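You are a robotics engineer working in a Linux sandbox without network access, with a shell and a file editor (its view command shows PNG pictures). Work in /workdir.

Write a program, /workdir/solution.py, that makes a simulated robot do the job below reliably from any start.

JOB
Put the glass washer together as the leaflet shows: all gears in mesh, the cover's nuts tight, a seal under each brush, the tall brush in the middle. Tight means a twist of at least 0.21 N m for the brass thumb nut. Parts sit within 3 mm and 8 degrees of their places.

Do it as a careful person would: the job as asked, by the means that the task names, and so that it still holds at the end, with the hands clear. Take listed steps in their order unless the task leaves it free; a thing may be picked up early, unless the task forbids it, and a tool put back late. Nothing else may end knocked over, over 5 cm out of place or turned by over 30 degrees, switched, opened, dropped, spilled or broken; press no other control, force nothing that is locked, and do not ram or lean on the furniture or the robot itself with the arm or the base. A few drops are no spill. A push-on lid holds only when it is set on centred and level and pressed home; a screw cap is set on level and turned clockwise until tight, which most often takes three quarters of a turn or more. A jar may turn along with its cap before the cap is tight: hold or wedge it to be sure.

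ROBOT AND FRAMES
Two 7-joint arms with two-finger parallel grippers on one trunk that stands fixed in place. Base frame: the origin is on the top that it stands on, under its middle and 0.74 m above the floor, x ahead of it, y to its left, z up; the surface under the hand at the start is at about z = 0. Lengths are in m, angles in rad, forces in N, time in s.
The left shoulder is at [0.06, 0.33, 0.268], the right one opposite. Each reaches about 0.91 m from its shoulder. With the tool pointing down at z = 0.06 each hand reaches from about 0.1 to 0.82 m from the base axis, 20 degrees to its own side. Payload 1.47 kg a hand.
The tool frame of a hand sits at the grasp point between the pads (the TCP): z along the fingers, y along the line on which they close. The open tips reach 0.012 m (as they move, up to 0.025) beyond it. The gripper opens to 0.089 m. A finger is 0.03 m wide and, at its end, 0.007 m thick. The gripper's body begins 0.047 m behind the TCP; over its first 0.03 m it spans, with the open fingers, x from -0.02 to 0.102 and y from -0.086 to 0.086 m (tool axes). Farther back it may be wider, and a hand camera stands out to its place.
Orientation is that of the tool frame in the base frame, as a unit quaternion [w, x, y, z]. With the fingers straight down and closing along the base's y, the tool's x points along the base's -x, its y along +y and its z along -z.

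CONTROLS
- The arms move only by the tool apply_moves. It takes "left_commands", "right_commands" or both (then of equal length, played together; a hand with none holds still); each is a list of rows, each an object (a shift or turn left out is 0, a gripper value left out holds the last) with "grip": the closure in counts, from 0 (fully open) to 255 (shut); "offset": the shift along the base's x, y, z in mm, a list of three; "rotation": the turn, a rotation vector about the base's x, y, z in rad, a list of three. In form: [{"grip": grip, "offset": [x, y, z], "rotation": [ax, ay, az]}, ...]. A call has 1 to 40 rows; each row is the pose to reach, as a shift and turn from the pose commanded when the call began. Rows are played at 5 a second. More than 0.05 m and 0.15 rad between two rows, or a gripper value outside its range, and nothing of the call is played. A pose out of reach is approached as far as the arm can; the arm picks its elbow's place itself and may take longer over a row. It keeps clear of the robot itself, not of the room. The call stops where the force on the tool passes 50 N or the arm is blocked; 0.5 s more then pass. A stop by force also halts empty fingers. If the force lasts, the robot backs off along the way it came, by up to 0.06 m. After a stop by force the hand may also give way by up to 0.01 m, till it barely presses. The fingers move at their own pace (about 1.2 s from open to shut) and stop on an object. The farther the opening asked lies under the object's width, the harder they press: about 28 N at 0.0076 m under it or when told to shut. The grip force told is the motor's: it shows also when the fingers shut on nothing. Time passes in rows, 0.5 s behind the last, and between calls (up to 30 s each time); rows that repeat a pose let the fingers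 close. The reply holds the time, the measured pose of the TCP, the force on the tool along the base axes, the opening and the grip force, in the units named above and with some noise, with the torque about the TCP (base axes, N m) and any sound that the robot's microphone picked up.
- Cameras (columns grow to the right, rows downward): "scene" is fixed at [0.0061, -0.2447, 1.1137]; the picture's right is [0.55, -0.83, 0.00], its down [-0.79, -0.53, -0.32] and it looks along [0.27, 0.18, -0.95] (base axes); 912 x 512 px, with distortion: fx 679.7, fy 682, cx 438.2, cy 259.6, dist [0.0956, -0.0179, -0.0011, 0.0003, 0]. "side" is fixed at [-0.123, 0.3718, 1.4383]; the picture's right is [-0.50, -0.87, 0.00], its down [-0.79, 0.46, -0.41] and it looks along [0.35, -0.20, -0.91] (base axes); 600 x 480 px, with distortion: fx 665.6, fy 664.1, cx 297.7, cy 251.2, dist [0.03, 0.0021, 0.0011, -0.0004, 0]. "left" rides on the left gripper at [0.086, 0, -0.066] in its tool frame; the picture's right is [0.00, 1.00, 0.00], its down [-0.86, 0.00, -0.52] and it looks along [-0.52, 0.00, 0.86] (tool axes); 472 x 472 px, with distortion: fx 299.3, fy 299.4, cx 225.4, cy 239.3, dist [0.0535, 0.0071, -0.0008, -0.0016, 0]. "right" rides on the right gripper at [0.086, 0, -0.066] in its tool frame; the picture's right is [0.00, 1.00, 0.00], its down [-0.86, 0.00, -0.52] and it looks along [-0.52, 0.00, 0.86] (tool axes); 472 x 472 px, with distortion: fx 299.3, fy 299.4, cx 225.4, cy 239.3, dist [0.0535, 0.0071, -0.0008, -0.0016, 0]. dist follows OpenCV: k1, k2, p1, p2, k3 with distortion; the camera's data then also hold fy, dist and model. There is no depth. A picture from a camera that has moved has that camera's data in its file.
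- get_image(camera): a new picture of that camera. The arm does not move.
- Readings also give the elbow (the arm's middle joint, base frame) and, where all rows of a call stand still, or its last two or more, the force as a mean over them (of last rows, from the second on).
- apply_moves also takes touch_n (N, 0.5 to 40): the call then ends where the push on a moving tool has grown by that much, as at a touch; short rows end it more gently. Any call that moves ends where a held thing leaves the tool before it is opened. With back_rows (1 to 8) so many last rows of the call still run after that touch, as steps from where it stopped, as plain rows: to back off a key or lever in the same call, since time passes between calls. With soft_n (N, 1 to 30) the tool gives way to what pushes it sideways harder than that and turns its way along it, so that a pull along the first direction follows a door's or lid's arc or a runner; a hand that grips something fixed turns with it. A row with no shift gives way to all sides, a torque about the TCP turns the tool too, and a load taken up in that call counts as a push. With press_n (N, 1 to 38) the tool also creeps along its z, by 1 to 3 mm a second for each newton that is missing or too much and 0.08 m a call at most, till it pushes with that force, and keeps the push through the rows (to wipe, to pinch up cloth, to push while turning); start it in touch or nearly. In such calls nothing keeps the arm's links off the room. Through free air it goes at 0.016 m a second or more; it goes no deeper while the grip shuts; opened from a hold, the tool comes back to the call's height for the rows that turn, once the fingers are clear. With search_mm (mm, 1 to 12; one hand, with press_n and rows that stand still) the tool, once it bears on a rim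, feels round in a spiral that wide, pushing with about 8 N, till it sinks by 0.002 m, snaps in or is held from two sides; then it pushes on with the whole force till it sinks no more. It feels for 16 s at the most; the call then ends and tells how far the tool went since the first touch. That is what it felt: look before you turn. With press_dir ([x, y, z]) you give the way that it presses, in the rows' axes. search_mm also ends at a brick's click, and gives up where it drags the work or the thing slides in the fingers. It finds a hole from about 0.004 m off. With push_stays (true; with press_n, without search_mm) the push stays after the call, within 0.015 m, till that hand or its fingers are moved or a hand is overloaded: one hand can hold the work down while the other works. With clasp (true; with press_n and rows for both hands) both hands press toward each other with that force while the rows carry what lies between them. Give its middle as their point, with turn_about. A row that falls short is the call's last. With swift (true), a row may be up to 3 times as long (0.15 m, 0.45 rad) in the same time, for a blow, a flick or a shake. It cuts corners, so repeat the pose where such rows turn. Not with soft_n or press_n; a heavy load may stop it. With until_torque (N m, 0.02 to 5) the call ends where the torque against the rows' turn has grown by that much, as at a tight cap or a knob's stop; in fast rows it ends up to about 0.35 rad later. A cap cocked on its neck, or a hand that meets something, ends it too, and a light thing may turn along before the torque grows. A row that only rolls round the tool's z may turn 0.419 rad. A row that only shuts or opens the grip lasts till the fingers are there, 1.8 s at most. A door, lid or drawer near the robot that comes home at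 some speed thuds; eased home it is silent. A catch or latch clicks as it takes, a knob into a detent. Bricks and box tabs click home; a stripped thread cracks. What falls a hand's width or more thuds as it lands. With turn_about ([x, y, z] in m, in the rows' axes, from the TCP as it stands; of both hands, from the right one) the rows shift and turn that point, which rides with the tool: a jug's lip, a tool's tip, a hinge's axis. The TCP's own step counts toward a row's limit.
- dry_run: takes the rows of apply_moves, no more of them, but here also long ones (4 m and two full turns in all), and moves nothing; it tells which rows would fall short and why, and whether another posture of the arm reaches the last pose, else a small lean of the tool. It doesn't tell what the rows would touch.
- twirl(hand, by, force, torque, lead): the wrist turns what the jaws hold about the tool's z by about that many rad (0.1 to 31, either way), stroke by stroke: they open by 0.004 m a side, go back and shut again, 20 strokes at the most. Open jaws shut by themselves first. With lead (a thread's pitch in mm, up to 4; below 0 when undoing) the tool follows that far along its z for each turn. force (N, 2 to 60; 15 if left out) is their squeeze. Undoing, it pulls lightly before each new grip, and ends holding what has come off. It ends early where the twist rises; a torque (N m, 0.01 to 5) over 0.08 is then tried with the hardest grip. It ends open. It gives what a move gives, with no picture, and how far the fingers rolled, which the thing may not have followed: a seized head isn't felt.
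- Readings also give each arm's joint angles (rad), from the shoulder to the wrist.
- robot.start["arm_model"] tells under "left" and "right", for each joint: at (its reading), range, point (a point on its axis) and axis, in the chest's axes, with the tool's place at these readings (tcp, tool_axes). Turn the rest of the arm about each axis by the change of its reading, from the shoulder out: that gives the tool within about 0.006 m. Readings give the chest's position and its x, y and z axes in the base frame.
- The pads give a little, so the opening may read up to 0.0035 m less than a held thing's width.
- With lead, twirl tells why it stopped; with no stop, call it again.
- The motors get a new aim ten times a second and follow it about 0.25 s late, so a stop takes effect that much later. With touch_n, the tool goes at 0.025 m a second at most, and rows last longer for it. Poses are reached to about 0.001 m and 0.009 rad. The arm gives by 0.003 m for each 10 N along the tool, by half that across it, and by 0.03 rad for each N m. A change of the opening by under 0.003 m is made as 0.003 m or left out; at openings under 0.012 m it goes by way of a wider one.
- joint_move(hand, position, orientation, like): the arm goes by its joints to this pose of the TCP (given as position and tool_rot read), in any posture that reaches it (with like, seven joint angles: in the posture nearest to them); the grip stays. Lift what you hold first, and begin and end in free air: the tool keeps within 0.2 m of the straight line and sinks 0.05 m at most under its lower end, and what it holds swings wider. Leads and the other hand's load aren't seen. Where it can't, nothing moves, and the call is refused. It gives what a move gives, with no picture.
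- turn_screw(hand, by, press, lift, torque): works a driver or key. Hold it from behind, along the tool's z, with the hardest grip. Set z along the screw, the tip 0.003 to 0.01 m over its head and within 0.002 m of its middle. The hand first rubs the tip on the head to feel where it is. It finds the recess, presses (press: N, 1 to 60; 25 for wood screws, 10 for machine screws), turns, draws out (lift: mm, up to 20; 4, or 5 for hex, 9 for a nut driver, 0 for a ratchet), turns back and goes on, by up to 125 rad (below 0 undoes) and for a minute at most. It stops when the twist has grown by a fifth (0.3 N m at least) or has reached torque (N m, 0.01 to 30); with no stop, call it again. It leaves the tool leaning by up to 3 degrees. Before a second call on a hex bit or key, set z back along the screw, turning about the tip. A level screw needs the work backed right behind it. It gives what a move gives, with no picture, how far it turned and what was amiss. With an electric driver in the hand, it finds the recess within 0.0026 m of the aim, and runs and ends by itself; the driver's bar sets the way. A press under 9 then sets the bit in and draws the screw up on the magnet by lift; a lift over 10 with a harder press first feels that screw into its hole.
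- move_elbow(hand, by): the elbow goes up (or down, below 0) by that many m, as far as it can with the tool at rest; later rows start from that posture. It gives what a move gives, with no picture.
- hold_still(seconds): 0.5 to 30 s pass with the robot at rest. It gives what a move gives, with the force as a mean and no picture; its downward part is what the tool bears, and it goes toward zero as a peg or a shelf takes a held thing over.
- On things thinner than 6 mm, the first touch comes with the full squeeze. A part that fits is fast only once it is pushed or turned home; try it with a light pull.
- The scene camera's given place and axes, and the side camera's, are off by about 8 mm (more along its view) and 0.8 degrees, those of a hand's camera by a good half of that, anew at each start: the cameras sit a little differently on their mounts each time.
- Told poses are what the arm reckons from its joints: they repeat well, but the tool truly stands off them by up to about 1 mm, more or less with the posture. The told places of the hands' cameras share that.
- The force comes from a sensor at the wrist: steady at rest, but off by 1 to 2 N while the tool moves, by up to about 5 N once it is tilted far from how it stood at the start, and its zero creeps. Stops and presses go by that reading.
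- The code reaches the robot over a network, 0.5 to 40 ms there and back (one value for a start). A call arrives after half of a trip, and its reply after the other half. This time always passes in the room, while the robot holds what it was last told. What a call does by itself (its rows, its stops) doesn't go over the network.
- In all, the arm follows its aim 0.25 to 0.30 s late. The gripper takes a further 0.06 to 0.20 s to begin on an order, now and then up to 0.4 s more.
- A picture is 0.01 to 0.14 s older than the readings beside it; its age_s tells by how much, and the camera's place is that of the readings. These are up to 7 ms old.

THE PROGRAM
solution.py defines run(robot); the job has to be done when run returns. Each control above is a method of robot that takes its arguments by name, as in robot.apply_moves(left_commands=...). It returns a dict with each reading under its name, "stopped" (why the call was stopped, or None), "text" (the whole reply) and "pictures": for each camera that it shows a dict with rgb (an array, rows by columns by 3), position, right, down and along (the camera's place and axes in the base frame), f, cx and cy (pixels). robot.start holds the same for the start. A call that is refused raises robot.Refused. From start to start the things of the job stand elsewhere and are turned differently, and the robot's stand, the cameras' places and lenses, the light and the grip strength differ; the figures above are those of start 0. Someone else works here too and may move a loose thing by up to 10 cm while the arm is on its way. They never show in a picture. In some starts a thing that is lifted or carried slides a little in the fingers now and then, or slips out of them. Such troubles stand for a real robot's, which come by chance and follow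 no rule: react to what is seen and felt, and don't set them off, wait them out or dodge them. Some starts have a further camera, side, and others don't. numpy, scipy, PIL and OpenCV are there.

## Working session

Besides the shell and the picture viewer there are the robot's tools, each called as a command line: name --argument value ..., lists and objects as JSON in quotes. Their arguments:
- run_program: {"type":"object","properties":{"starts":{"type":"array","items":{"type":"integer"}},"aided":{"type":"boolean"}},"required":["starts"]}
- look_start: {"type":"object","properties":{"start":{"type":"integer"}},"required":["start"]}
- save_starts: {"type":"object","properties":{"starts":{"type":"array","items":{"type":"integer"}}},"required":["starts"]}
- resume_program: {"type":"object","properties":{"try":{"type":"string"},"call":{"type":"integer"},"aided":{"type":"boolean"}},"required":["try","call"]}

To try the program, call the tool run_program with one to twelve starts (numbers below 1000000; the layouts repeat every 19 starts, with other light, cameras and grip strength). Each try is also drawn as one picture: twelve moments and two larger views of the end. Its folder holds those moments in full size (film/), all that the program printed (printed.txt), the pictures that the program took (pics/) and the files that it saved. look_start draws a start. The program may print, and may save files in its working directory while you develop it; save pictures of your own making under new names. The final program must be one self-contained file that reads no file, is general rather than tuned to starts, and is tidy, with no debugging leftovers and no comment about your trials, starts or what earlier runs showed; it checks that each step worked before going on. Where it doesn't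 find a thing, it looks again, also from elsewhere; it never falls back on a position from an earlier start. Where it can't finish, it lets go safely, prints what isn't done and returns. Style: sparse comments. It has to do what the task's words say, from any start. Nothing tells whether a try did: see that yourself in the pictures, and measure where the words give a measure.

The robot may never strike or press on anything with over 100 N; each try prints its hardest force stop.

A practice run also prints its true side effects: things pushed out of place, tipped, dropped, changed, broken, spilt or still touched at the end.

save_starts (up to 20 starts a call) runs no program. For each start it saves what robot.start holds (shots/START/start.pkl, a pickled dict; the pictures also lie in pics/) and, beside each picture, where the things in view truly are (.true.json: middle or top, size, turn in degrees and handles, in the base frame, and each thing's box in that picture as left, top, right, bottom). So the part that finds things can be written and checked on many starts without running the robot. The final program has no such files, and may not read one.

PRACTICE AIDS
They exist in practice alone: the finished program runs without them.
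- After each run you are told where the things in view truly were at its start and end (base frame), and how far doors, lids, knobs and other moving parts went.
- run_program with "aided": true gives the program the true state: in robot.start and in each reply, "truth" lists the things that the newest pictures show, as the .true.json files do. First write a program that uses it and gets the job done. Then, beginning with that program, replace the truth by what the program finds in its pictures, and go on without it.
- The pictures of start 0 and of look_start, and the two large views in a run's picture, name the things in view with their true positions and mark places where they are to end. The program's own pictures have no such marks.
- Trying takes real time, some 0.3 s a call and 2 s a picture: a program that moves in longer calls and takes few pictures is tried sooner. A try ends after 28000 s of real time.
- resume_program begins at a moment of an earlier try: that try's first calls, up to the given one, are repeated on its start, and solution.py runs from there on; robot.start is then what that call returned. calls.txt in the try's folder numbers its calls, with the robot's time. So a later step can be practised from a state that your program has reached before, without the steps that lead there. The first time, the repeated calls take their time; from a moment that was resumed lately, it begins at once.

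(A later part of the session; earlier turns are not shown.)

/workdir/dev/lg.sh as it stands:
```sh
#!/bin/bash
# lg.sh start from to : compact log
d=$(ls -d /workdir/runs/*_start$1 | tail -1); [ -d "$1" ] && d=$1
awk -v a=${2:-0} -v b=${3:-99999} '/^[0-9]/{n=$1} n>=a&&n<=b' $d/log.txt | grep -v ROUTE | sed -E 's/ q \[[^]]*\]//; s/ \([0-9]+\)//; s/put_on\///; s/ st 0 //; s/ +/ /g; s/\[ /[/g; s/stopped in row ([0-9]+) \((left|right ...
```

run_program --starts '[38,39,41,42,43,44,45,47,49,52,53,54]'

```text
start 38: the program ran to its end; ended at 723 s after 440 calls; force stops 0; side effects: none; picture: runs/012_start38/film.png
truly, at the start (base frame, m): glass washer base middle [0.28, 0.054, 0.044], turned 173.0 degrees; gear cover middle [0.386, 0.338, 0.016], turned -85.0 degrees; orange drive pinion middle [0.319, -0.383, 0.013], turned -92.0 degrees; white brush gear middle [0.234, -0.194, 0.048], turned -92.0 degrees; shaft seal middle [0.394, -0.182, 0.01], turned -92.0 degrees; white brush gear middle [0.232, -0.287, 0.048], turned -92.0 degrees; shaft seal middle [0.393, -0.237, 0.01], turned -92.0 degrees; short brush middle [0.227, 0.324, 0.06], turned -85.0 degrees; white brush gear middle [0.229, -0.38, 0.048], turned -92.0 degrees; shaft seal middle [0.392, -0.292, 0.01], turned -92.0 degrees; short brush middle [0.235, 0.233, 0.06], turned -85.0 degrees; white brush gear middle [0.324, -0.197, 0.048], turned -92.0 degrees; shaft seal middle [0.39, -0.347, 0.01], turned -92.0 degrees; short brush middle [0.464, -0.194, 0.06], turned -92.0 degrees; white brush gear middle [0.322, -0.29, 0.048], turned -92.0 degrees; shaft seal middle [0.389, -0.402, 0.01], turned -92.0 degrees
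truly, at the end (base frame, m): glass washer base middle [0.28, 0.054, 0.044], turned 173.0 degrees; gear cover middle [0.281, 0.054, 0.079], turned 173.0 degrees; white brush gear middle [0.245, 0.1, 0.093], turned -36.0 degrees; shaft seal middle [0.394, -0.182, 0.01], turned -92.0 degrees; short brush middle [0.219, 0.416, 0.06], turned -85.0 degrees; white brush gear middle [0.316, 0.008, 0.093], turned -61.0 degrees; shaft seal middle [0.393, -0.237, 0.01], turned -92.0 degrees; short brush middle [0.227, 0.324, 0.06], turned -85.0 degrees; white brush gear middle [0.235, 0.018, 0.093], turned -1.0 degrees; shaft seal middle [0.282, 0.056, 0.133], turned -39.0 degrees; short brush middle [0.235, 0.233, 0.06], turned -85.0 degrees; white brush gear middle [0.326, 0.09, 0.093], turned -66.0 degrees; shaft seal middle [0.235, 0.019, 0.078], turned -33.0 degrees; short brush middle [0.464, -0.194, 0.06], turned -92.0 degrees; white brush gear middle [0.28, 0.054, 0.093], turned -25.0 degrees; shaft seal middle [0.389, -0.402, 0.01], turned -92.0 degrees
Setback: the seal does not go home
Setback: the seal does not go home
Setback: stopped in row 1 (right hand): the held thing left the tool; the commanded pose is now the measured one
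Setback: the seal does not go home
Setback: the seal does not go home
Setback: the seal does not go home
Setback: the seal does not go home
Setback: stopped in row 1 (left hand): the held thing left the tool; the commanded pose is now the measured one
Setback: the seal does not go home
Setback: the seal does not go home
Not done: seal, seal, seal, seal, short brush, short brush, short brush, short brush, tall brush
sim 723 s, real 2093 s, cpu 38 s

start 39: the program ran to its end; ended at 832 s after 558 calls; force stops 0; side effects: none; picture: runs/012_start39/film.png
truly, at the start (base frame, m): glass washer base middle [0.307, 0.024, 0.044], turned 163.0 degrees; gear cover middle [0.418, 0.332, 0.016], turned -89.0 degrees; orange drive pinion middle [0.337, -0.367, 0.013], turned -84.0 degrees; white brush gear middle [0.228, -0.192, 0.048], turned -84.0 degrees; shaft seal middle [0.386, -0.158, 0.01], turned -84.0 degrees; short brush middle [0.256, 0.42, 0.06], turned -89.0 degrees; white brush gear middle [0.238, -0.284, 0.048], turned -84.0 degrees; shaft seal middle [0.392, -0.213, 0.01], turned -84.0 degrees; short brush middle [0.258, 0.328, 0.06], turned -89.0 degrees; white brush gear middle [0.165, -0.435, 0.043], turned -6.0 degrees; shaft seal middle [0.397, -0.268, 0.01], turned -84.0 degrees; short brush middle [0.261, 0.236, 0.06], turned -89.0 degrees; white brush gear middle [0.318, -0.182, 0.048], turned -84.0 degrees; shaft seal middle [0.403, -0.322, 0.01], turned -84.0 degrees; short brush middle [0.457, -0.161, 0.06], turned -84.0 degrees; white brush gear middle [0.328, -0.275, 0.048], turned -84.0 degrees
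truly, at the end (base frame, m): glass washer base middle [0.307, 0.024, 0.044], turned 163.0 degrees; gear cover middle [0.307, 0.023, 0.079], turned 163.0 degrees; orange drive pinion middle [0.209, 0.011, 0.058], turned -90.0 degrees; white brush gear middle [0.358, 0.051, 0.093], turned -47.0 degrees; shaft seal middle [0.386, -0.158, 0.01], turned -84.0 degrees; short brush middle [0.256, 0.42, 0.06], turned -89.0 degrees; white brush gear middle [0.307, 0.024, 0.093], turned -35.0 degrees; shaft seal middle [0.392, -0.213, 0.01], turned -84.0 degrees; short brush middle [0.258, 0.328, 0.06], turned -89.0 degrees; white brush gear middle [0.256, -0.003, 0.093], turned 46.0 degrees; shaft seal middle [0.397, -0.268, 0.01], turned -84.0 degrees; short brush middle [0.261, 0.236, 0.06], turned -89.0 degrees; white brush gear middle [0.28, 0.075, 0.093], turned -47.0 degrees; shaft seal middle [0.256, -0.003, 0.131], turned -43.0 degrees; short brush middle [0.457, -0.161, 0.06], turned -84.0 degrees; white brush gear middle [0.334, -0.027, 0.093], turned -47.0 degrees
Setback: stopped in row 1 (right hand): the held thing left the tool; the commanded pose is now the measured one
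Setback: the seal does not go home
Setback: the seal does not go home
Setback: the seal does not go home
Setback: the seal does not go home
Setback: the seal does not go home
Setback: the seal does not go home
Not done: seal, seal, seal, seal, seal, short brush, short brush, short brush, short brush, tall brush
sim 832 s, real 2836 s, cpu 36 s

start 41: the program ran to its end; ended at 725 s after 431 calls; force stops 0; side effects: none; picture: runs/012_start41/film.png
truly, at the start (base frame, m): glass washer base middle [0.321, 0.128, 0.044], turned -160.0 degrees; gear cover middle [0.398, 0.428, 0.016], turned -91.0 degrees; orange drive pinion middle [0.389, -0.27, 0.013], turned -85.0 degrees; white brush gear middle [0.284, -0.092, 0.048], turned -85.0 degrees; shaft seal middle [0.442, -0.062, 0.01], turned -85.0 degrees; short brush middle [0.154, 0.519, 0.055], turned -20.0 degrees; white brush gear middle [0.292, -0.185, 0.048], turned -85.0 degrees; shaft seal middle [0.447, -0.117, 0.01], turned -85.0 degrees; short brush middle [0.238, 0.43, 0.06], turned -91.0 degrees; white brush gear middle [0.252, -0.383, 0.043], turned -102.0 degrees; shaft seal middle [0.451, -0.172, 0.01], turned -85.0 degrees; short brush middle [0.237, 0.338, 0.06], turned -91.0 degrees; white brush gear middle [0.374, -0.085, 0.048], turned -85.0 degrees; shaft seal middle [0.455, -0.227, 0.01], turned -85.0 degrees; short brush middle [0.513, -0.067, 0.06], turned -85.0 degrees; white brush gear middle [0.381, -0.177, 0.048], turned -85.0 degrees
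truly, at the end (base frame, m): glass washer base middle [0.321, 0.128, 0.044], turned -160.0 degrees; gear cover middle [0.323, 0.127, 0.079], turned -160.0 degrees; white brush gear middle [0.346, 0.18, 0.093], turned -69.0 degrees; shaft seal middle [0.442, -0.062, 0.01], turned -85.0 degrees; white brush gear middle [0.322, 0.128, 0.093], turned -59.0 degrees; shaft seal middle [0.447, -0.117, 0.01], turned -85.0 degrees; short brush middle [0.238, 0.43, 0.06], turned -91.0 degrees; white brush gear middle [0.297, 0.075, 0.093], turned -63.0 degrees; shaft seal middle [0.451, -0.172, 0.01], turned -85.0 degrees; short brush middle [0.237, 0.338, 0.06], turned -91.0 degrees; white brush gear middle [0.269, 0.152, 0.093], turned -40.0 degrees; shaft seal middle [0.299, 0.076, 0.134], turned -41.0 degrees; short brush middle [0.513, -0.067, 0.06], turned -85.0 degrees; white brush gear middle [0.374, 0.103, 0.093], turned -64.0 degrees; shaft seal middle [0.46, -0.282, 0.01], turned -85.0 degrees; tall brush middle [0.529, -0.266, 0.08], turned -85.0 degrees
Setback: the pinion is not where it was seen
Setback: the seal does not go home
Setback: the seal does not go home
Setback: the seal does not go home
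Setback: the seal does not go home
Setback: the seal does not go home
Setback: stopped in row 1 (left hand): the held thing left the tool; the commanded pose is now the measured one
Setback: the seal does not go home
Not done: seal, seal, seal, seal, seal, short brush, short brush, short brush, short brush, tall brush
sim 725 s, real 2328 s, cpu 41 s

start 42: the program ran to its end; ended at 484 s after 304 calls; force stops 0; side effects: gw nut1 is still touched; picture: runs/012_start42/film.png
truly, at the start (base frame, m): glass washer base middle [0.308, 0.003, 0.044], turned -178.0 degrees; gear cover middle [0.364, 0.276, 0.016], turned -89.0 degrees; orange drive pinion middle [0.267, -0.439, 0.013], turned -91.0 degrees; white brush gear middle [0.179, -0.251, 0.048], turned -91.0 degrees; shaft seal middle [0.34, -0.236, 0.01], turned -91.0 degrees; short brush middle [0.186, 0.397, 0.06], turned 175.0 degrees; white brush gear middle [0.178, -0.344, 0.048], turned -91.0 degrees; shaft seal middle [0.339, -0.291, 0.01], turned -91.0 degrees; short brush middle [0.204, 0.273, 0.06], turned -89.0 degrees; white brush gear middle [0.168, -0.446, 0.048], turned -23.0 degrees; shaft seal middle [0.338, -0.346, 0.01], turned -91.0 degrees; short brush middle [0.206, 0.181, 0.06], turned -89.0 degrees; white brush gear middle [0.269, -0.253, 0.048], turned -91.0 degrees; shaft seal middle [0.338, -0.401, 0.01], turned -91.0 degrees; short brush middle [0.409, -0.247, 0.06], turned -91.0 degrees; white brush gear middle [0.268, -0.346, 0.048], turned -91.0 degrees
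truly, at the end (base frame, m): glass washer base middle [0.308, 0.003, 0.044], turned -178.0 degrees; gear cover middle [0.309, 0.002, 0.079], turned -178.0 degrees; white brush gear middle [0.266, 0.042, 0.093], turned -58.0 degrees; shaft seal middle [0.34, -0.236, 0.01], turned -91.0 degrees; short brush middle [0.186, 0.397, 0.06], turned 175.0 degrees; white brush gear middle [0.35, -0.037, 0.093], turned -58.0 degrees; shaft seal middle [0.339, -0.291, 0.01], turned -91.0 degrees; short brush middle [0.204, 0.273, 0.06], turned -89.0 degrees; white brush gear middle [0.268, -0.04, 0.093], turned 66.0 degrees; shaft seal middle [0.338, -0.346, 0.01], turned -91.0 degrees; short brush middle [0.206, 0.181, 0.06], turned -89.0 degrees; white brush gear middle [0.348, 0.045, 0.093], turned 1.0 degrees; shaft seal middle [0.338, -0.401, 0.01], turned -91.0 degrees; short brush middle [0.409, -0.247, 0.06], turned -91.0 degrees; white brush gear middle [0.308, 0.002, 0.093], turned -15.0 degrees; shaft seal middle [0.337, -0.456, 0.01], turned -91.0 degrees
Setback: stopped (right hand): the arm was blocked (hand on something outside); the commanded pose is now the measured one
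Setback: stopped in row 8 (right hand): the held thing left the tool; the commanded pose is now the measured one
Setback: the fingers missed the nut
Setback: the fingers missed the nut
Setback: the fingers missed the nut
Setback: the nut is not on its seat
Setback: the nut does not go on
Setback: the right arm refused a move: it found no way there; nothing moved
Not done: nut, nut, seal, seal, seal, seal, seal, short brush, short brush, short brush, short brush, tall brush
The hands are not clear: the right arm refused a move: it found no way there; nothing moved
sim 483 s, real 1216 s, cpu 36 s

start 43: the program ran to its end; ended at 4 s after 1 calls; force stops 0; side effects: none; picture: runs/012_start43/film.png
truly, at the start (base frame, m): glass washer base middle [0.28, -0.069, 0.044], turned 15.0 degrees; gear cover middle [0.419, 0.213, 0.016], turned -89.0 degrees; orange drive pinion middle [0.371, -0.462, 0.013], turned -83.0 degrees; white brush gear middle [0.259, -0.288, 0.048], turned -83.0 degrees; shaft seal middle [0.416, -0.253, 0.01], turned -83.0 degrees; short brush middle [0.12, 0.211, 0.055], turned 5.0 degrees; white brush gear middle [0.27, -0.381, 0.048], turned -83.0 degrees; shaft seal middle [0.423, -0.307, 0.01], turned -83.0 degrees; short brush middle [0.259, 0.211, 0.06], turned -89.0 degrees; white brush gear middle [0.156, -0.517, 0.043], turned -168.0 degrees; shaft seal middle [0.429, -0.362, 0.01], turned -83.0 degrees; short brush middle [0.26, 0.119, 0.06], turned -89.0 degrees; white brush gear middle [0.349, -0.278, 0.048], turned -83.0 degrees; shaft seal middle [0.436, -0.416, 0.01], turned -83.0 degrees; short brush middle [0.487, -0.254, 0.06], turned -83.0 degrees; white brush gear middle [0.36, -0.37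, 0.048], turned -83.0 degrees
truly, at the end (base frame, m): glass washer base middle [0.28, -0.069, 0.044], turned 15.0 degrees; gear cover middle [0.419, 0.213, 0.016], turned -89.0 degrees; orange drive pinion middle [0.371, -0.462, 0.013], turned -83.0 degrees; white brush gear middle [0.259, -0.288, 0.048], turned -83.0 degrees; shaft seal middle [0.416, -0.253, 0.01], turned -83.0 degrees; short brush middle [0.12, 0.211, 0.055], turned 5.0 degrees; white brush gear middle [0.27, -0.381, 0.048], turned -83.0 degrees; shaft seal middle [0.423, -0.307, 0.01], turned -83.0 degrees; short brush middle [0.259, 0.211, 0.06], turned -89.0 degrees; white brush gear middle [0.156, -0.517, 0.043], turned -168.0 degrees; shaft seal middle [0.429, -0.362, 0.01], turned -83.0 degrees; short brush middle [0.26, 0.119, 0.06], turned -89.0 degrees; white brush gear middle [0.349, -0.278, 0.048], turned -83.0 degrees; shaft seal middle [0.436, -0.416, 0.01], turned -83.0 degrees; short brush middle [0.487, -0.254, 0.06], turned -83.0 degrees; white brush gear middle [0.36, -0.37, 0.048], turned -83.0 degrees
Setback: the right arm has no clear way
Setback: the right arm has no clear way
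Setback: the right arm has no clear way
Setback: the right arm has no clear way
Setback: the right arm has no clear way
Setback: the right arm has no clear way
Setback: the right arm has no clear way
Not done: any of the assembly
sim 4 s, real 6 s, cpu 2 s

start 44: the program ran to its end; ended at 1168 s after 904 calls; force stops 0; side effects: none; picture: runs/012_start44/film.png
truly, at the start (base frame, m): glass washer base middle [0.292, 0.15, 0.044], turned -88.0 degrees; gear cover middle [0.391, 0.464, 0.016], turned -88.0 degrees; orange drive pinion middle [0.327, -0.236, 0.013], turned -90.0 degrees; white brush gear middle [0.237, -0.05, 0.048], turned -90.0 degrees; shaft seal middle [0.396, -0.032, 0.01], turned -90.0 degrees; short brush middle [0.212, 0.587, 0.06], turned -5.0 degrees; white brush gear middle [0.237, -0.143, 0.048], turned -90.0 degrees; shaft seal middle [0.397, -0.087, 0.01], turned -90.0 degrees; short brush middle [0.231, 0.459, 0.06], turned -88.0 degrees; white brush gear middle [0.237, -0.236, 0.048], turned -90.0 degrees; shaft seal middle [0.397, -0.142, 0.01], turned -90.0 degrees; short brush middle [0.234, 0.368, 0.06], turned -88.0 degrees; white brush gear middle [0.327, -0.05, 0.048], turned -90.0 degrees; shaft seal middle [0.397, -0.197, 0.01], turned -90.0 degrees; short brush middle [0.466, -0.042, 0.06], turned -90.0 degrees; white brush gear middle [0.327, -0.143, 0.048], turned -90.0 degrees
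truly, at the end (base frame, m): glass washer base middle [0.292, 0.15, 0.044], turned -88.0 degrees; gear cover middle [0.292, 0.149, 0.079], turned -88.0 degrees; orange drive pinion middle [0.336, 0.062, 0.058], turned -76.0 degrees; white brush gear middle [0.249, 0.189, 0.093], turned -85.0 degrees; shaft seal middle [0.396, -0.032, 0.01], turned -90.0 degrees; short brush middle [0.212, 0.587, 0.06], turned -5.0 degrees; white brush gear middle [0.292, 0.15, 0.093], turned -46.0 degrees; shaft seal middle [0.397, -0.087, 0.01], turned -90.0 degrees; short brush middle [0.231, 0.459, 0.06], turned -88.0 degrees; white brush gear middle [0.335, 0.11, 0.093], turned -55.0 degrees; shaft seal middle [0.293, 0.15, 0.125], turned -57.0 degrees; short brush middle [0.234, 0.368, 0.06], turned -88.0 degrees; white brush gear middle [0.253, 0.107, 0.093], turned -87.0 degrees; shaft seal middle [0.336, 0.11, 0.078], turned 6.0 degrees; short brush middle [0.466, -0.042, 0.06], turned -90.0 degrees; white brush gear middle [0.332, 0.193, 0.093], turned -55.0 degrees
Setback: the gear does not go on
Setback: the nut does not get tight
Setback: the fingers missed the seal
Setback: stopped in row 2 (right hand): the held thing left the tool; the commanded pose is now the measured one
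Setback: the seal does not go home
Setback: the seal does not go home
Setback: stopped in row 1 (left hand): the held thing left the tool; the commanded pose is now the measured one
Setback: the seal does not go home
Setback: stopped in row 2 (left hand): the held thing left the tool; the commanded pose is now the measured one
Setback: the seal does not go home
Setback: stopped in row 2 (left hand): the held thing left the tool; the commanded pose is now the measured one
Not done: seal, seal, seal, seal, short brush, short brush, short brush, short brush, tall brush
sim 1168 s, real 4323 s, cpu 48 s

start 45: the program ran to its end; ended at 755 s after 459 calls; force stops 0; side effects: none; picture: runs/012_start45/film.png
truly, at the start (base frame, m): glass washer base middle [0.389, 0.051, 0.044], turned 0.0 degrees; gear cover middle [0.399, 0.37, 0.016], turned -87.0 degrees; orange drive pinion middle [0.378, -0.329, 0.013], turned -87.0 degrees; white brush gear middle [0.279, -0.148, 0.048], turned -87.0 degrees; shaft seal middle [0.438, -0.123, 0.01], turned -87.0 degrees; white brush gear middle [0.284, -0.241, 0.048], turned -87.0 degrees; shaft seal middle [0.441, -0.178, 0.01], turned -87.0 degrees; short brush middle [0.239, 0.362, 0.06], turned -87.0 degrees; white brush gear middle [0.172, -0.398, 0.043], turned 70.0 degrees; shaft seal middle [0.444, -0.233, 0.01], turned -87.0 degrees; short brush middle [0.244, 0.27, 0.06], turned -87.0 degrees; white brush gear middle [0.369, -0.143, 0.048], turned -87.0 degrees; shaft seal middle [0.446, -0.288, 0.01], turned -87.0 degrees; short brush middle [0.509, -0.13, 0.06], turned -87.0 degrees; white brush gear middle [0.374, -0.236, 0.048], turned -87.0 degrees; shaft seal middle [0.449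, -0.343, 0.01], turned -87.0 degrees
truly, at the end (base frame, m): glass washer base middle [0.389, 0.05, 0.044], turned 0.0 degrees; gear cover middle [0.39, 0.05, 0.079], turned 179.0 degrees; white brush gear middle [0.347, 0.01, 0.093], turned -54.0 degrees; shaft seal middle [0.438, -0.123, 0.01], turned -87.0 degrees; short brush middle [0.156, 0.38, 0.055], turned -102.0 degrees; white brush gear middle [0.389, 0.05, 0.093], turned -25.0 degrees; shaft seal middle [0.441, -0.178, 0.01], turned -87.0 degrees; short brush middle [0.239, 0.362, 0.06], turned -87.0 degrees; white brush gear middle [0.43, 0.091, 0.093], turned 161.0 degrees; shaft seal middle [0.444, -0.233, 0.01], turned -87.0 degrees; short brush middle [0.244, 0.27, 0.06], turned -87.0 degrees; white brush gear middle [0.43, 0.009, 0.093], turned -84.0 degrees; shaft seal middle [0.43, 0.092, 0.132], turned -52.0 degrees; short brush middle [0.509, -0.13, 0.06], turned -87.0 degrees; white brush gear middle [0.348, 0.092, 0.093], turned -23.0 degrees; shaft seal middle [0.449, -0.343, 0.01], turned -87.0 degrees
Setback: the right arm refused a move: it found no way there; nothing moved
Setback: stopped in row 1 (right hand): the held thing left the tool; the commanded pose is now the measured one
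Setback: the seal does not go home
Setback: the seal does not go home
Setback: stopped in row 1 (left hand): the held thing left the tool; the commanded pose is now the measured one
Setback: the seal does not go home
Setback: the seal does not go home
Setback: the seal does not go home
Not done: seal, seal, seal, seal, seal, short brush, short brush, short brush, short brush, tall brush
sim 755 s, real 2306 s, cpu 39 s

start 47: the program ran to its end; ended at 877 s after 538 calls; force stops 1, the hardest at 70 N; side effects: none; picture: runs/012_start47/film.png
truly, at the start (base frame, m): glass washer base middle [0.274, 0.153, 0.044], turned 177.0 degrees; gear cover middle [0.415, 0.419, 0.016], turned -90.0 degrees; orange drive pinion middle [0.327, -0.272, 0.013], turned -89.0 degrees; white brush gear middle [0.235, -0.087, 0.048], turned -89.0 degrees; shaft seal middle [0.395, -0.068, 0.01], turned -89.0 degrees; short brush middle [0.113, 0.445, 0.055], turned -137.0 degrees; white brush gear middle [0.236, -0.18, 0.048], turned -89.0 degrees; shaft seal middle [0.395, -0.123, 0.01], turned -89.0 degrees; short brush middle [0.255, 0.419, 0.06], turned -90.0 degrees; white brush gear middle [0.227, -0.385, 0.043], turned -106.0 degrees; shaft seal middle [0.396, -0.178, 0.01], turned -89.0 degrees; short brush middle [0.255, 0.327, 0.06], turned -90.0 degrees; white brush gear middle [0.325, -0.086, 0.048], turned -89.0 degrees; shaft seal middle [0.397, -0.233, 0.01], turned -89.0 degrees; short brush middle [0.465, -0.077, 0.06], turned -89.0 degrees; white brush gear middle [0.326, -0.179, 0.048], turned -89.0 degrees
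truly, at the end (base frame, m): glass washer base middle [0.274, 0.142, 0.044], turned -179.0 degrees; gear cover middle [0.274, 0.143, 0.079], turned -179.0 degrees; orange drive pinion middle [0.185, 0.099, 0.058], turned -160.0 degrees; white brush gear middle [0.314, 0.184, 0.093], turned -89.0 degrees; shaft seal middle [0.395, -0.068, 0.01], turned -89.0 degrees; short brush middle [0.113, 0.445, 0.055], turned -137.0 degrees; white brush gear middle [0.274, 0.143, 0.093], turned -16.0 degrees; shaft seal middle [0.395, -0.123, 0.01], turned -79.0 degrees; short brush middle [0.255, 0.419, 0.06], turned -90.0 degrees; white brush gear middle [0.234, 0.1, 0.093], turned -53.0 degrees; shaft seal middle [0.325, -0.086, 0.01], turned -82.0 degrees; short brush middle [0.255, 0.327, 0.06], turned -90.0 degrees; white brush gear middle [0.232, 0.183, 0.093], turned -60.0 degrees; shaft seal middle [0.235, -0.087, 0.01], turned 0.0 degrees; short brush middle [0.465, -0.077, 0.06], turned -89.0 degrees; white brush gear middle [0.315, 0.102, 0.093], turned -61.0 degrees
Setback: stopped (right hand): the force on the tool passed its limit at 70 N (the readings are from after the stop); the commanded pose is now the measured one
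Setback: the seal does not go on
Setback: the seal does not go on
Setback: the seal does not go on
Setback: the seal does not go on
Setback: the seal does not go on
Setback: stopped in row 1 (right hand): the held thing left the tool; the commanded pose is now the measured one
Not done: seal, seal, seal, seal, seal, short brush, short brush, short brush, short brush, tall brush
sim 877 s, real 2584 s, cpu 44 s

start 49: the program ran to its end; ended at 828 s after 520 calls; force stops 0; side effects: none; picture: runs/012_start49/film.png
truly, at the start (base frame, m): glass washer base middle [0.366, 0.013, 0.044], turned -90.0 degrees; gear cover middle [0.398, 0.358, 0.016], turned -81.0 degrees; orange drive pinion middle [0.327, -0.374, 0.013], turned -89.0 degrees; white brush gear middle [0.232, -0.191, 0.048], turned -89.0 degrees; shaft seal middle [0.392, -0.17, 0.01], turned -89.0 degrees; white brush gear middle [0.235, -0.284, 0.048], turned -89.0 degrees; shaft seal middle [0.393, -0.225, 0.01], turned -89.0 degrees; short brush middle [0.24, 0.333, 0.06], turned -81.0 degrees; white brush gear middle [0.221, -0.476, 0.043], turned 134.0 degrees; shaft seal middle [0.395, -0.28, 0.01], turned -89.0 degrees; short brush middle [0.254, 0.242, 0.06], turned -81.0 degrees; white brush gear middle [0.322, -0.188, 0.048], turned -89.0 degrees; shaft seal middle [0.396, -0.335, 0.01], turned -89.0 degrees; short brush middle [0.462, -0.178, 0.06], turned -89.0 degrees; white brush gear middle [0.325, -0.281, 0.048], turned -89.0 degrees; shaft seal middle [0.397, -0.39, 0.01], turned -89.0 degrees
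truly, at the end (base frame, m): glass washer base middle [0.366, 0.013, 0.044], turned -90.0 degrees; gear cover middle [0.367, 0.013, 0.079], turned -90.0 degrees; white brush gear middle [0.325, 0.054, 0.093], turned -21.0 degrees; shaft seal middle [0.392, -0.17, 0.01], turned -89.0 degrees; white brush gear middle [0.366, 0.013, 0.093], turned -29.0 degrees; shaft seal middle [0.393, -0.225, 0.01], turned -89.0 degrees; short brush middle [0.24, 0.333, 0.06], turned -81.0 degrees; white brush gear middle [0.408, -0.028, 0.093], turned 168.0 degrees; shaft seal middle [0.395, -0.28, 0.01], turned -89.0 degrees; short brush middle [0.254, 0.242, 0.06], turned -81.0 degrees; white brush gear middle [0.325, -0.028, 0.093], turned -50.0 degrees; shaft seal middle [0.408, -0.026, 0.133], turned -10.0 degrees; short brush middle [0.462, -0.178, 0.06], turned -89.0 degrees; white brush gear middle [0.407, 0.054, 0.093], turned -20.0 degrees; shaft seal middle [0.397, -0.39, 0.01], turned -89.0 degrees; tall brush middle [0.467, -0.378, 0.08], turned -89.0 degrees
Setback: the nut does not get tight
Setback: the nut does not get tight
Setback: the seal does not go home
Setback: stopped in row 1 (right hand): the held thing left the tool; the commanded pose is now the measured one
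Setback: the seal does not go home
Setback: the seal does not go home
Setback: stopped in row 1 (right hand): the held thing left the tool; the commanded pose is now the measured one
Setback: the seal does not go home
Setback: the seal does not go home
Not done: seal, seal, seal, seal, seal, short brush, short brush, short brush, short brush, tall brush
sim 828 s, real 2704 s, cpu 39 s

start 52: the program ran to its end; ended at 556 s after 340 calls; force stops 0; side effects: none; picture: runs/012_start52/film.png
truly, at the start (base frame, m): glass washer base middle [0.293, 0.147, 0.044], turned -91.0 degrees; gear cover middle [0.366, 0.478, 0.016], turned -90.0 degrees; orange drive pinion middle [0.28, -0.234, 0.013], turned -90.0 degrees; white brush gear middle [0.19, -0.048, 0.048], turned -90.0 degrees; shaft seal middle [0.35, -0.031, 0.01], turned -90.0 degrees; white brush gear middle [0.19, -0.141, 0.048], turned -90.0 degrees; shaft seal middle [0.35, -0.086, 0.01], turned -90.0 degrees; short brush middle [0.206, 0.478, 0.06], turned -90.0 degrees; white brush gear middle [0.19, -0.234, 0.048], turned -90.0 degrees; shaft seal middle [0.35, -0.141, 0.01], turned -90.0 degrees; short brush middle [0.206, 0.386, 0.06], turned -90.0 degrees; white brush gear middle [0.28, -0.048, 0.048], turned -90.0 degrees; shaft seal middle [0.35, -0.196, 0.01], turned -90.0 degrees; short brush middle [0.42, -0.041, 0.06], turned -90.0 degrees; white brush gear middle [0.28, -0.141, 0.048], turned -90.0 degrees; shaft seal middle [0.35, -0.251, 0.01], turned -90.0 degrees
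truly, at the end (base frame, m): glass washer base middle [0.293, 0.147, 0.044], turned -91.0 degrees; gear cover middle [0.294, 0.147, 0.079], turned -91.0 degrees; orange drive pinion middle [0.332, 0.057, 0.058], turned 18.0 degrees; white brush gear middle [0.251, 0.107, 0.093], turned -91.0 degrees; shaft seal middle [0.35, -0.031, 0.01], turned -90.0 degrees; short brush middle [0.018, 0.455, 0.055], turned -100.0 degrees; white brush gear middle [0.335, 0.187, 0.093], turned -61.0 degrees; shaft seal middle [0.35, -0.086, 0.01], turned -90.0 degrees; short brush middle [0.206, 0.478, 0.06], turned -90.0 degrees; white brush gear middle [0.333, 0.105, 0.093], turned -57.0 degrees; shaft seal middle [0.35, -0.141, 0.01], turned -90.0 degrees; short brush middle [0.206, 0.386, 0.06], turned -90.0 degrees; white brush gear middle [0.253, 0.189, 0.093], turned -91.0 degrees; shaft seal middle [0.35, -0.196, 0.01], turned -90.0 degrees; short brush middle [0.42, -0.041, 0.06], turned -90.0 degrees; white brush gear middle [0.293, 0.147, 0.093], turned -50.0 degrees
Setback: the fingers missed the nut
Setback: stopped (right hand): the arm was blocked; the commanded pose is now the measured one
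Setback: stopped in row 1 (right hand): the arm was blocked (forearm on something outside); the commanded pose is now the measured one
Setback: the fingers missed the nut
Setback: the nut is not on its seat
Setback: the nut does not get tight
Setback: stopped (right hand): the arm was blocked; the commanded pose is now the measured one
Not done: nut, nut, seal, seal, seal, seal, seal, short brush, short brush, short brush, short brush, tall brush
sim 556 s, real 1586 s, cpu 37 s

start 53: the program ran to its end; ended at 12 s after 8 calls; force stops 0; side effects: none; picture: runs/012_start53/film.png
truly, at the start (base frame, m): glass washer base middle [0.233, 0.019, 0.044], turned -176.0 degrees; gear cover middle [0.36, 0.308, 0.016], turned -95.0 degrees; orange drive pinion middle [0.29, -0.371, 0.013], turned -86.0 degrees; white brush gear middle [0.188, -0.191, 0.048], turned -86.0 degrees; shaft seal middle [0.347, -0.164, 0.01], turned -86.0 degrees; short brush middle [0.165, 0.419, 0.06], turned 84.0 degrees; white brush gear middle [0.194, -0.284, 0.048], turned -86.0 degrees; shaft seal middle [0.351, -0.219, 0.01], turned -86.0 degrees; short brush middle [0.201, 0.322, 0.06], turned -95.0 degrees; white brush gear middle [0.138, -0.483, 0.043], turned -62.0 degrees; shaft seal middle [0.354, -0.273, 0.01], turned -86.0 degrees; short brush middle [0.193, 0.23, 0.06], turned -95.0 degrees; white brush gear middle [0.278, -0.185, 0.048], turned -86.0 degrees; shaft seal middle [0.358, -0.328, 0.01], turned -86.0 degrees; short brush middle [0.418, -0.169, 0.06], turned -86.0 degrees; white brush gear middle [0.284, -0.278, 0.048], turned -86.0 degrees
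truly, at the end (base frame, m): glass washer base middle [0.233, 0.019, 0.044], turned -176.0 degrees; gear cover middle [0.36, 0.308, 0.016], turned -95.0 degrees; orange drive pinion middle [0.29, -0.371, 0.013], turned -86.0 degrees; white brush gear middle [0.188, -0.191, 0.048], turned -86.0 degrees; shaft seal middle [0.347, -0.164, 0.01], turned -86.0 degrees; short brush middle [0.165, 0.419, 0.06], turned 84.0 degrees; white brush gear middle [0.194, -0.284, 0.048], turned -86.0 degrees; shaft seal middle [0.351, -0.219, 0.01], turned -86.0 degrees; short brush middle [0.201, 0.322, 0.06], turned -95.0 degrees; white brush gear middle [0.138, -0.483, 0.043], turned -62.0 degrees; shaft seal middle [0.354, -0.273, 0.01], turned -86.0 degrees; short brush middle [0.193, 0.23, 0.06], turned -95.0 degrees; white brush gear middle [0.278, -0.185, 0.048], turned -86.0 degrees; shaft seal middle [0.358, -0.328, 0.01], turned -86.0 degrees; short brush middle [0.418, -0.169, 0.06], turned -86.0 degrees; white brush gear middle [0.284, -0.278, 0.048], turned -86.0 degrees
Setback: stopped (right hand): the arm was blocked; the commanded pose is now the measured one
Setback: stopped (right hand): the arm was blocked (hand on something outside); the commanded pose is now the measured one
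Setback: stopped (right hand): the arm was blocked (hand on something outside); the commanded pose is now the measured one
Setback: stopped (right hand): the arm was blocked (hand on something outside); the commanded pose is now the measured one
Setback: stopped (right hand): the arm was blocked (hand on something outside); the commanded pose is now the measured one
Setback: stopped (right hand): the arm was blocked (hand on something outside); the commanded pose is now the measured one
Setback: stopped (right hand): the arm was blocked (hand on something outside); the commanded pose is now the measured one
Not done: any of the assembly
sim 12 s, real 17 s, cpu 2 s

start 54: the program ran to its end; ended at 692 s after 419 calls; force stops 0; side effects: none; picture: runs/012_start54/film.png
truly, at the start (base frame, m): glass washer base middle [0.34, -0.075, 0.044], turned -95.0 degrees; gear cover middle [0.415, 0.219, 0.016], turned -90.0 degrees; orange drive pinion middle [0.33, -0.484, 0.013], turned -90.0 degrees; white brush gear middle [0.24, -0.298, 0.048], turned -90.0 degrees; shaft seal middle [0.4, -0.281, 0.01], turned -90.0 degrees; short brush middle [0.09, 0.207, 0.055], turned 55.0 degrees; white brush gear middle [0.24, -0.391, 0.048], turned -90.0 degrees; shaft seal middle [0.4, -0.336, 0.01], turned -90.0 degrees; short brush middle [0.283, 0.283, 0.06], turned 93.0 degrees; white brush gear middle [0.221, -0.585, 0.043], turned -95.0 degrees; shaft seal middle [0.4, -0.391, 0.01], turned -90.0 degrees; short brush middle [0.255, 0.127, 0.06], turned -90.0 degrees; white brush gear middle [0.33, -0.298, 0.048], turned -90.0 degrees; shaft seal middle [0.4, -0.446, 0.01], turned -90.0 degrees; short brush middle [0.47, -0.291, 0.06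], turned -90.0 degrees; white brush gear middle [0.33, -0.391, 0.048], turned -90.0 degrees
truly, at the end (base frame, m): glass washer base middle [0.34, -0.075, 0.044], turned -95.0 degrees; gear cover middle [0.34, -0.075, 0.079], turned -95.0 degrees; white brush gear middle [0.303, -0.03, 0.093], turned -35.0 degrees; shaft seal middle [0.4, -0.281, 0.01], turned -90.0 degrees; short brush middle [0.09, 0.207, 0.055], turned 55.0 degrees; white brush gear middle [0.385, -0.037, 0.093], turned -5.0 degrees; shaft seal middle [0.4, -0.336, 0.01], turned -90.0 degrees; short brush middle [0.283, 0.283, 0.06], turned 93.0 degrees; white brush gear middle [0.377, -0.119, 0.093], turned -87.0 degrees; shaft seal middle [0.378, -0.117, 0.133], turned -14.0 degrees; short brush middle [0.255, 0.127, 0.06], turned -90.0 degrees; white brush gear middle [0.295, -0.112, 0.093], turned -34.0 degrees; shaft seal middle [0.33, -0.297, 0.01], turned -96.0 degrees; short brush middle [0.47, -0.291, 0.06], turned -90.0 degrees; white brush gear middle [0.34, -0.075, 0.093], turned -25.0 degrees; shaft seal middle [0.4, -0.501, 0.01], turned -90.0 degrees
Setback: stopped in row 7 (right hand): the held thing left the tool; the commanded pose is now the measured one
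Setback: the seal does not go home
Setback: the seal does not go home
Setback: the seal does not go home
Setback: the seal does not go home
Setback: the seal does not go home
Setback: stopped in row 1 (right hand): the held thing left the tool; the commanded pose is now the measured one
Not done: seal, seal, seal, seal, seal, short brush, short brush, short brush, short brush, tall brush
sim 692 s, real 2117 s, cpu 37 s
```

```bash
cd /workdir
n=$(grep -n "PLAN right seal" runs/012_start38/log.txt | head -1 | cut -d: -f1); sed -n "$((n-2))p" runs/012_start38/log.txt | cut -c1-30; W=150 dev/lg.sh 38 325 385
```

```text
313 548.8 (1727) r fit/tighten
325 563.8 r fit/insert/travel [235.5 18.9 191.5] h68.2/-0.2 gap 22.7 g 1.0 F [0.1 -0.9 0. ] M -0.010 
326 564.9 r fit/insert [235.2 19.1 191.5] h68.1/-0.1 gap 22.7 g 1.7 F [0.2 -1. 0.1] M -0.010 
 HELD 327 seal [-0.02 0.01 0.36] [-0. -1. -0.] share 0.84
 HELD 327 seal [-1.81 -0.04 2.04] [-0. -24. 0.] share 0.83
 MEASURE 327 shaft slack 3 [234.89 17.64 0. ] moved [-0.37 -1.23] 0.00 share 0.62
328 566.0 r fit/insert/settle [235. 18. 169.1] h68.1/-0.1 gap 22.7 g 1.7 F [0.1 -0.8 0.1] M -0.010 
329 568.5 r fit/insert/lower [235.5 19.2 146.4] h68.0/0.0 gap 24.8 g 5.9 F [0.3 -0.4 6.8] M -0.010 
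330 569.9 r fit/grip [235.3 18.9 146.3] h68.0/0.0 gap 32.0 g 0.1 F [0.1 -1.1 0.1] M -0.010 
331 570.9 r fit/rise [235.2 17.6 169.8] h68.0/0.0 gap 32.0 g 0.0 F [0. -1.2 0. ] M -0.010 
332 571.6 r fit/push_home/feel/settle [235.2 17.7 170. ] h68.0/0.0 gap 32.0 g 0.1 F [0.2 -1.1 0.3] M -0.010 
333 572.8 r fit/push_home/feel/grip [235.1 17.7 170. ] h68.0/0.1 gap 18.0 g 0.0 F [0.1 -1. 0.1] M -0.010 
334 574.8 r fit/push_home/feel/lower [235. 18.1 159.9] h67.8/0.3 gap 18.0 g 0.0 F [0.2 -0.6 1.6] M -0.010STOP7: the force on the tool changed by as mu
335 575.5 r fit/push_home/rise [235. 17.6 174.8] h67.8/-0.2 gap 18.0 g 0.1 F [0.2 -1.1 0.1] M -0.010 
PRINT Setback: the seal does not go home
336 576.5 r recover/let_go/rise [234.5 17.4 209.2] h67.8/0.0 gap 18.0 g 0.1 F [0.1 -0.9 0.2] M -0.010 
337 578.5 r recover/survey/overview/travel [289.9 -66.1 275.2] h-0.2/-0.0 gap 18.0 g 0.1 F [-0.3 -1.2 0.2] M -0.010 
338 580.2 r recover/survey/overview/travel [289.9 -66.2 275.3] h-0.2/-0.0 gap 88.7 g 0.0 F [-0.1 -1.1 0.1] M -0.010 
339 581.3 r recover/survey/overview [290. -66.2 275.3] h-0.2/-0.0 gap 88.7 g 0.0 F [-0.1 -1. 0.1] M -0.010 
 STOCK None ta(458,-393,5) sh(463,-193,5) sh(235,232,5) sh(228,322,5) sh(221,413,5) se(394,-181,5) se(388,-401,5) se(391,-291,5) se(393,-236,5)
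341 583.7 r fit/push_home/feel/travel [234.7 17.2 170.3] h60.3/-0.1 gap 88.7 g 0.1 F [0.2 -1. 0.1] M 0.000 
342 585.5 r fit/push_home/feel/grip [234.6 17.5 170. ] h60.1/-0.1 gap 18.0 g 0.1 F [0.3 -0.9 0.3] M -0.010 
343 587.5 r fit/push_home/feel/lower [234.6 18.3 159.3] h60.3/0.1 gap 18.0 g 0.1 F [-0.9 -2.6 3.5] M -0.010STOP7: the force on the tool changed by as 
344 588.2 r fit/push_home/rise [234.4 17.6 174. ] h60.1/0.2 gap 18.0 g 0.0 F [0.2 -0.9 -0.1] M -0.010 
PRINT Setback: the seal does not go home
345 589.2 r recover/let_go/rise [234.9 17.7 209.4] h60.1/0.2 gap 18.0 g 0.1 F [0. -1. 0.2] M -0.010 
346 591.0 r recover/survey/overview/travel [290.2 -65.5 274.9] h-0.2/0.2 gap 18.0 g 0.0 F [0. -0.8 0.2] M -0.010 
347 592.8 r recover/survey/overview/travel [290.3 -65.6 275. ] h-0.2/0.2 gap 88.7 g 0.1 F [0. -0.9 0.4] M 0.000 
348 593.8 r recover/survey/overview [290.3 -65.6 275. ] h-0.2/0.2 gap 88.7 g 0.2 F [-0.1 -0.9 0.4] M 0.000 
 STOCK None ta(458,-393,5) sh(463,-193,5) sh(235,232,5) sh(228,322,5) sh(221,413,5) se(394,-181,5) se(388,-401,5) se(391,-291,5) se(393,-236,5)
350 596.3 r fit/push_home/feel/travel [234.5 18.1 170. ] h59.9/-0.1 gap 88.7 g 0.1 F [0. -0.9 0.2] M -0.010 
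351 598.1 r fit/push_home/feel/grip [234.6 17.7 169.7] h60.0/-0.2 gap 19.2 g 0.1 F [0.2 -0.9 -0.2] M -0.010 
352 600.1 r fit/push_home/feel/lower [235.1 18.7 159.5] h60.0/0.1 gap 15.2 g 3.5 F [-0.4 -1.8 3.7] M -0.010STOP7: the force on the tool changed by as 
353 600.7 r fit/push_home/rise [234.5 17.8 173.2] h60.0/0.3 gap 18.5 g 0.1 F [0. -1.1 0.3] M -0.010STOP1: the held thing left the tool; the commanded 
PRINT Setback: STOP1: the held thing left the tool; the commanded pose is now the measured one
354 601.7 r recover/let_go/rise [234.4 17.5 210.1] h60.0/0.3 gap 18.5 g 0.1 F [-0.1 -1.1 0.1] M -0.010 
355 603.7 r recover/survey/overview/travel [290. -65.5 275.3] h-0.1/0.2 gap 18.5 g 0.0 F [0.1 -1. 0.3] M -0.010 
356 605.5 r recover/survey/overview/travel [290. -65.6 274.8] h-0.1/0.2 gap 88.7 g 0.1 F [0.3 -1.1 0.4] M -0.010 
357 606.5 r recover/survey/overview [290. -65.6 274.8] h-0.1/0.2 gap 88.7 g 0.0 F [0.1 -1.2 0.2] M -0.010 
 STOCK None ta(458,-393,5) sh(463,-193,5) sh(235,232,5) sh(228,322,5) sh(221,413,5) se(394,-181,5) se(388,-401,5) se(391,-291,5) se(393,-236,5)
359 608.9 r fit/push_home/feel/travel [234.3 18. 170.3] h60.3/-0.1 gap 88.7 g 0.0 F [0.1 -1.2 0.2] M -0.020 
360 610.7 r fit/push_home/feel/grip [234.4 17.8 170.2] h60.1/0.0 gap 18.7 g 0.0 F [0.2 -1. 0. ] M -0.010 
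361 614.9 r fit/push_home/feel/lower [235.3 18.6 108.1] h60.3/0.1 gap 18.5 g 0.1 F [-0.3 -1.3 3.1] M -0.020STOP16: the force on the tool changed by as
362 616.2 r fit/push_home/rise [234.7 17.6 175.2] h60.3/0.2 gap 18.5 g 0.0 F [0.3 -0.9 -0.2] M -0.020 
 PLAN right seal [388.85 -401.2 5. ] [21.74 60. 15. ]
 PLAN right seal [391.66 -291.47 5. ] [4.35 0. 0. ]
363 619.5 r fit/take/travel [392.1 -290.7 129.1] h0.2/-0.1 gap 18.5 g 0.1 F [0.1 -1. 0. ] M -0.020 
364 620.6 r fit/take/travel [392. -290.5 70.6] h0.2/-0.2 gap 33.5 g 0.1 F [0.1 -1.2 0.2] M -0.010 
365 621.6 r fit/take [391.7 -290.6 70.2] h0.2/-0.1 gap 33.5 g 0.1 F [0. -1.1 -0.1] M -0.010 
 MEASURE 366 seal slack 6 [391.29 -291.86 5. ] moved [-0.37 -0.38] 0.00 share 0.94
367 622.5 r fit/take/settle [391. -291.3 64.8] h0.1/-0.2 gap 33.5 g 0.0 F [0.1 -1.3 0.7] M -0.010 
368 625.2 r fit/take/lower [391.8 -291.1 32.3] h0.2/-0.1 gap 33.5 g 0.1 F [0.1 -1.4 0.3] M -0.010 
369 626.2 r fit/take/grip [391.8 -291.4 32.4] h0.2/-0.1 gap 22.5 g 1.6 F [-0.2 -1.7 0.6] M -0.010 
370 627.7 r fit/take/rise [391.5 -291.9 77.4] h0.2/-0.1 gap 22.5 g 1.9 F [0.2 -1.1 0. ] M -0.010 
371 628.7 r fit/insert/travel [391.2 -291.8 111. ] h0.2/-0.0 gap 22.5 g 2.0 F [0.3 -0.8 0.1] M -0.010 
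372 630.5 r fit/insert/travel [280.3 55.3 192.6] h53.3/-0.2 gap 22.5 g 1.6 F [0.1 -0.9 0.2] M -0.010 
373 631.5 r fit/insert [281.1 55.1 192.8] h53.2/-0.0 gap 22.5 g 1.1 F [0.1 -0.9 0. ] M -0.010 
 HELD 374 seal [-0.01 0. 0.2 ] [-0. -0. -0.] share 0.82
 HELD 374 seal [-1.49 -0.04 1.59] [-0. -20. 0.] share 0.83
 MEASURE 374 shaft slack 3 [279.98 53.01 0. ] moved [-0.77 -1.48] -0.00 share 0.59
375 632.6 r fit/insert/settle [281. 55.3 169.4] h53.2/-0.1 gap 22.5 g 2.2 F [0.2 -1. 0. ] M -0.010 
376 636.0 r fit/insert/lower [282.2 56.6 146.9] h53.1/0.3 gap 24.8 g 5.7 F [0.5 -0.4 5.7] M -0.010 
377 637.5 r fit/grip [282.1 56.4 146.8] h53.1/0.3 gap 32.5 g 0.0 F [-0.2 -1.4 0. ] M 0.000 
378 638.5 r fit/rise [280.4 54.8 171. ] h53.1/0.3 gap 32.5 g 0.1 F [0. -0.9 0.4] M -0.020 
379 639.3 r fit/push_home/feel/settle [280.5 54.7 170.4] h53.1/0.3 gap 32.5 g 0.1 F [0. -1. 0.2] M -0.010 
380 640.4 r fit/push_home/feel/grip [280.5 54.7 170.4] h53.1/0.3 gap 18.5 g 0.0 F [0. -0.9 0.4] M -0.010 
381 642.4 r fit/push_home/feel/lower [281.6 56. 164.9] h53.3/0.3 gap 18.5 g 0.1 F [-0.7 -1. 3.2] M -0.010STOP7: the force on the tool changed by as mu
382 643.1 r fit/push_home/rise [280.6 54.5 173.3] h53.2/0.2 gap 18.5 g 0.1 F [-0.1 -1.5 0.1] M -0.010 
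PRINT Setback: the seal does not go home
383 644.1 r recover/let_go/rise [280.4 54.2 209.2] h53.2/0.3 gap 18.5 g 0.1 F [0. -1.1 0.2] M -0.010 
384 646.1 r recover/survey/overview/use/park/travel [389.2 -330.6 230.1] h-0.2/0.0 gap 18.5 g 0.0 F [0. -1. 0.1] M -0.010 
385 648.2 l recover/survey/overview/travel [289.5 112.4 275.3] h-0.1/0.2 gap 45.5 g 0.0 F [0. -0.1 0.2] M -0.010 
```

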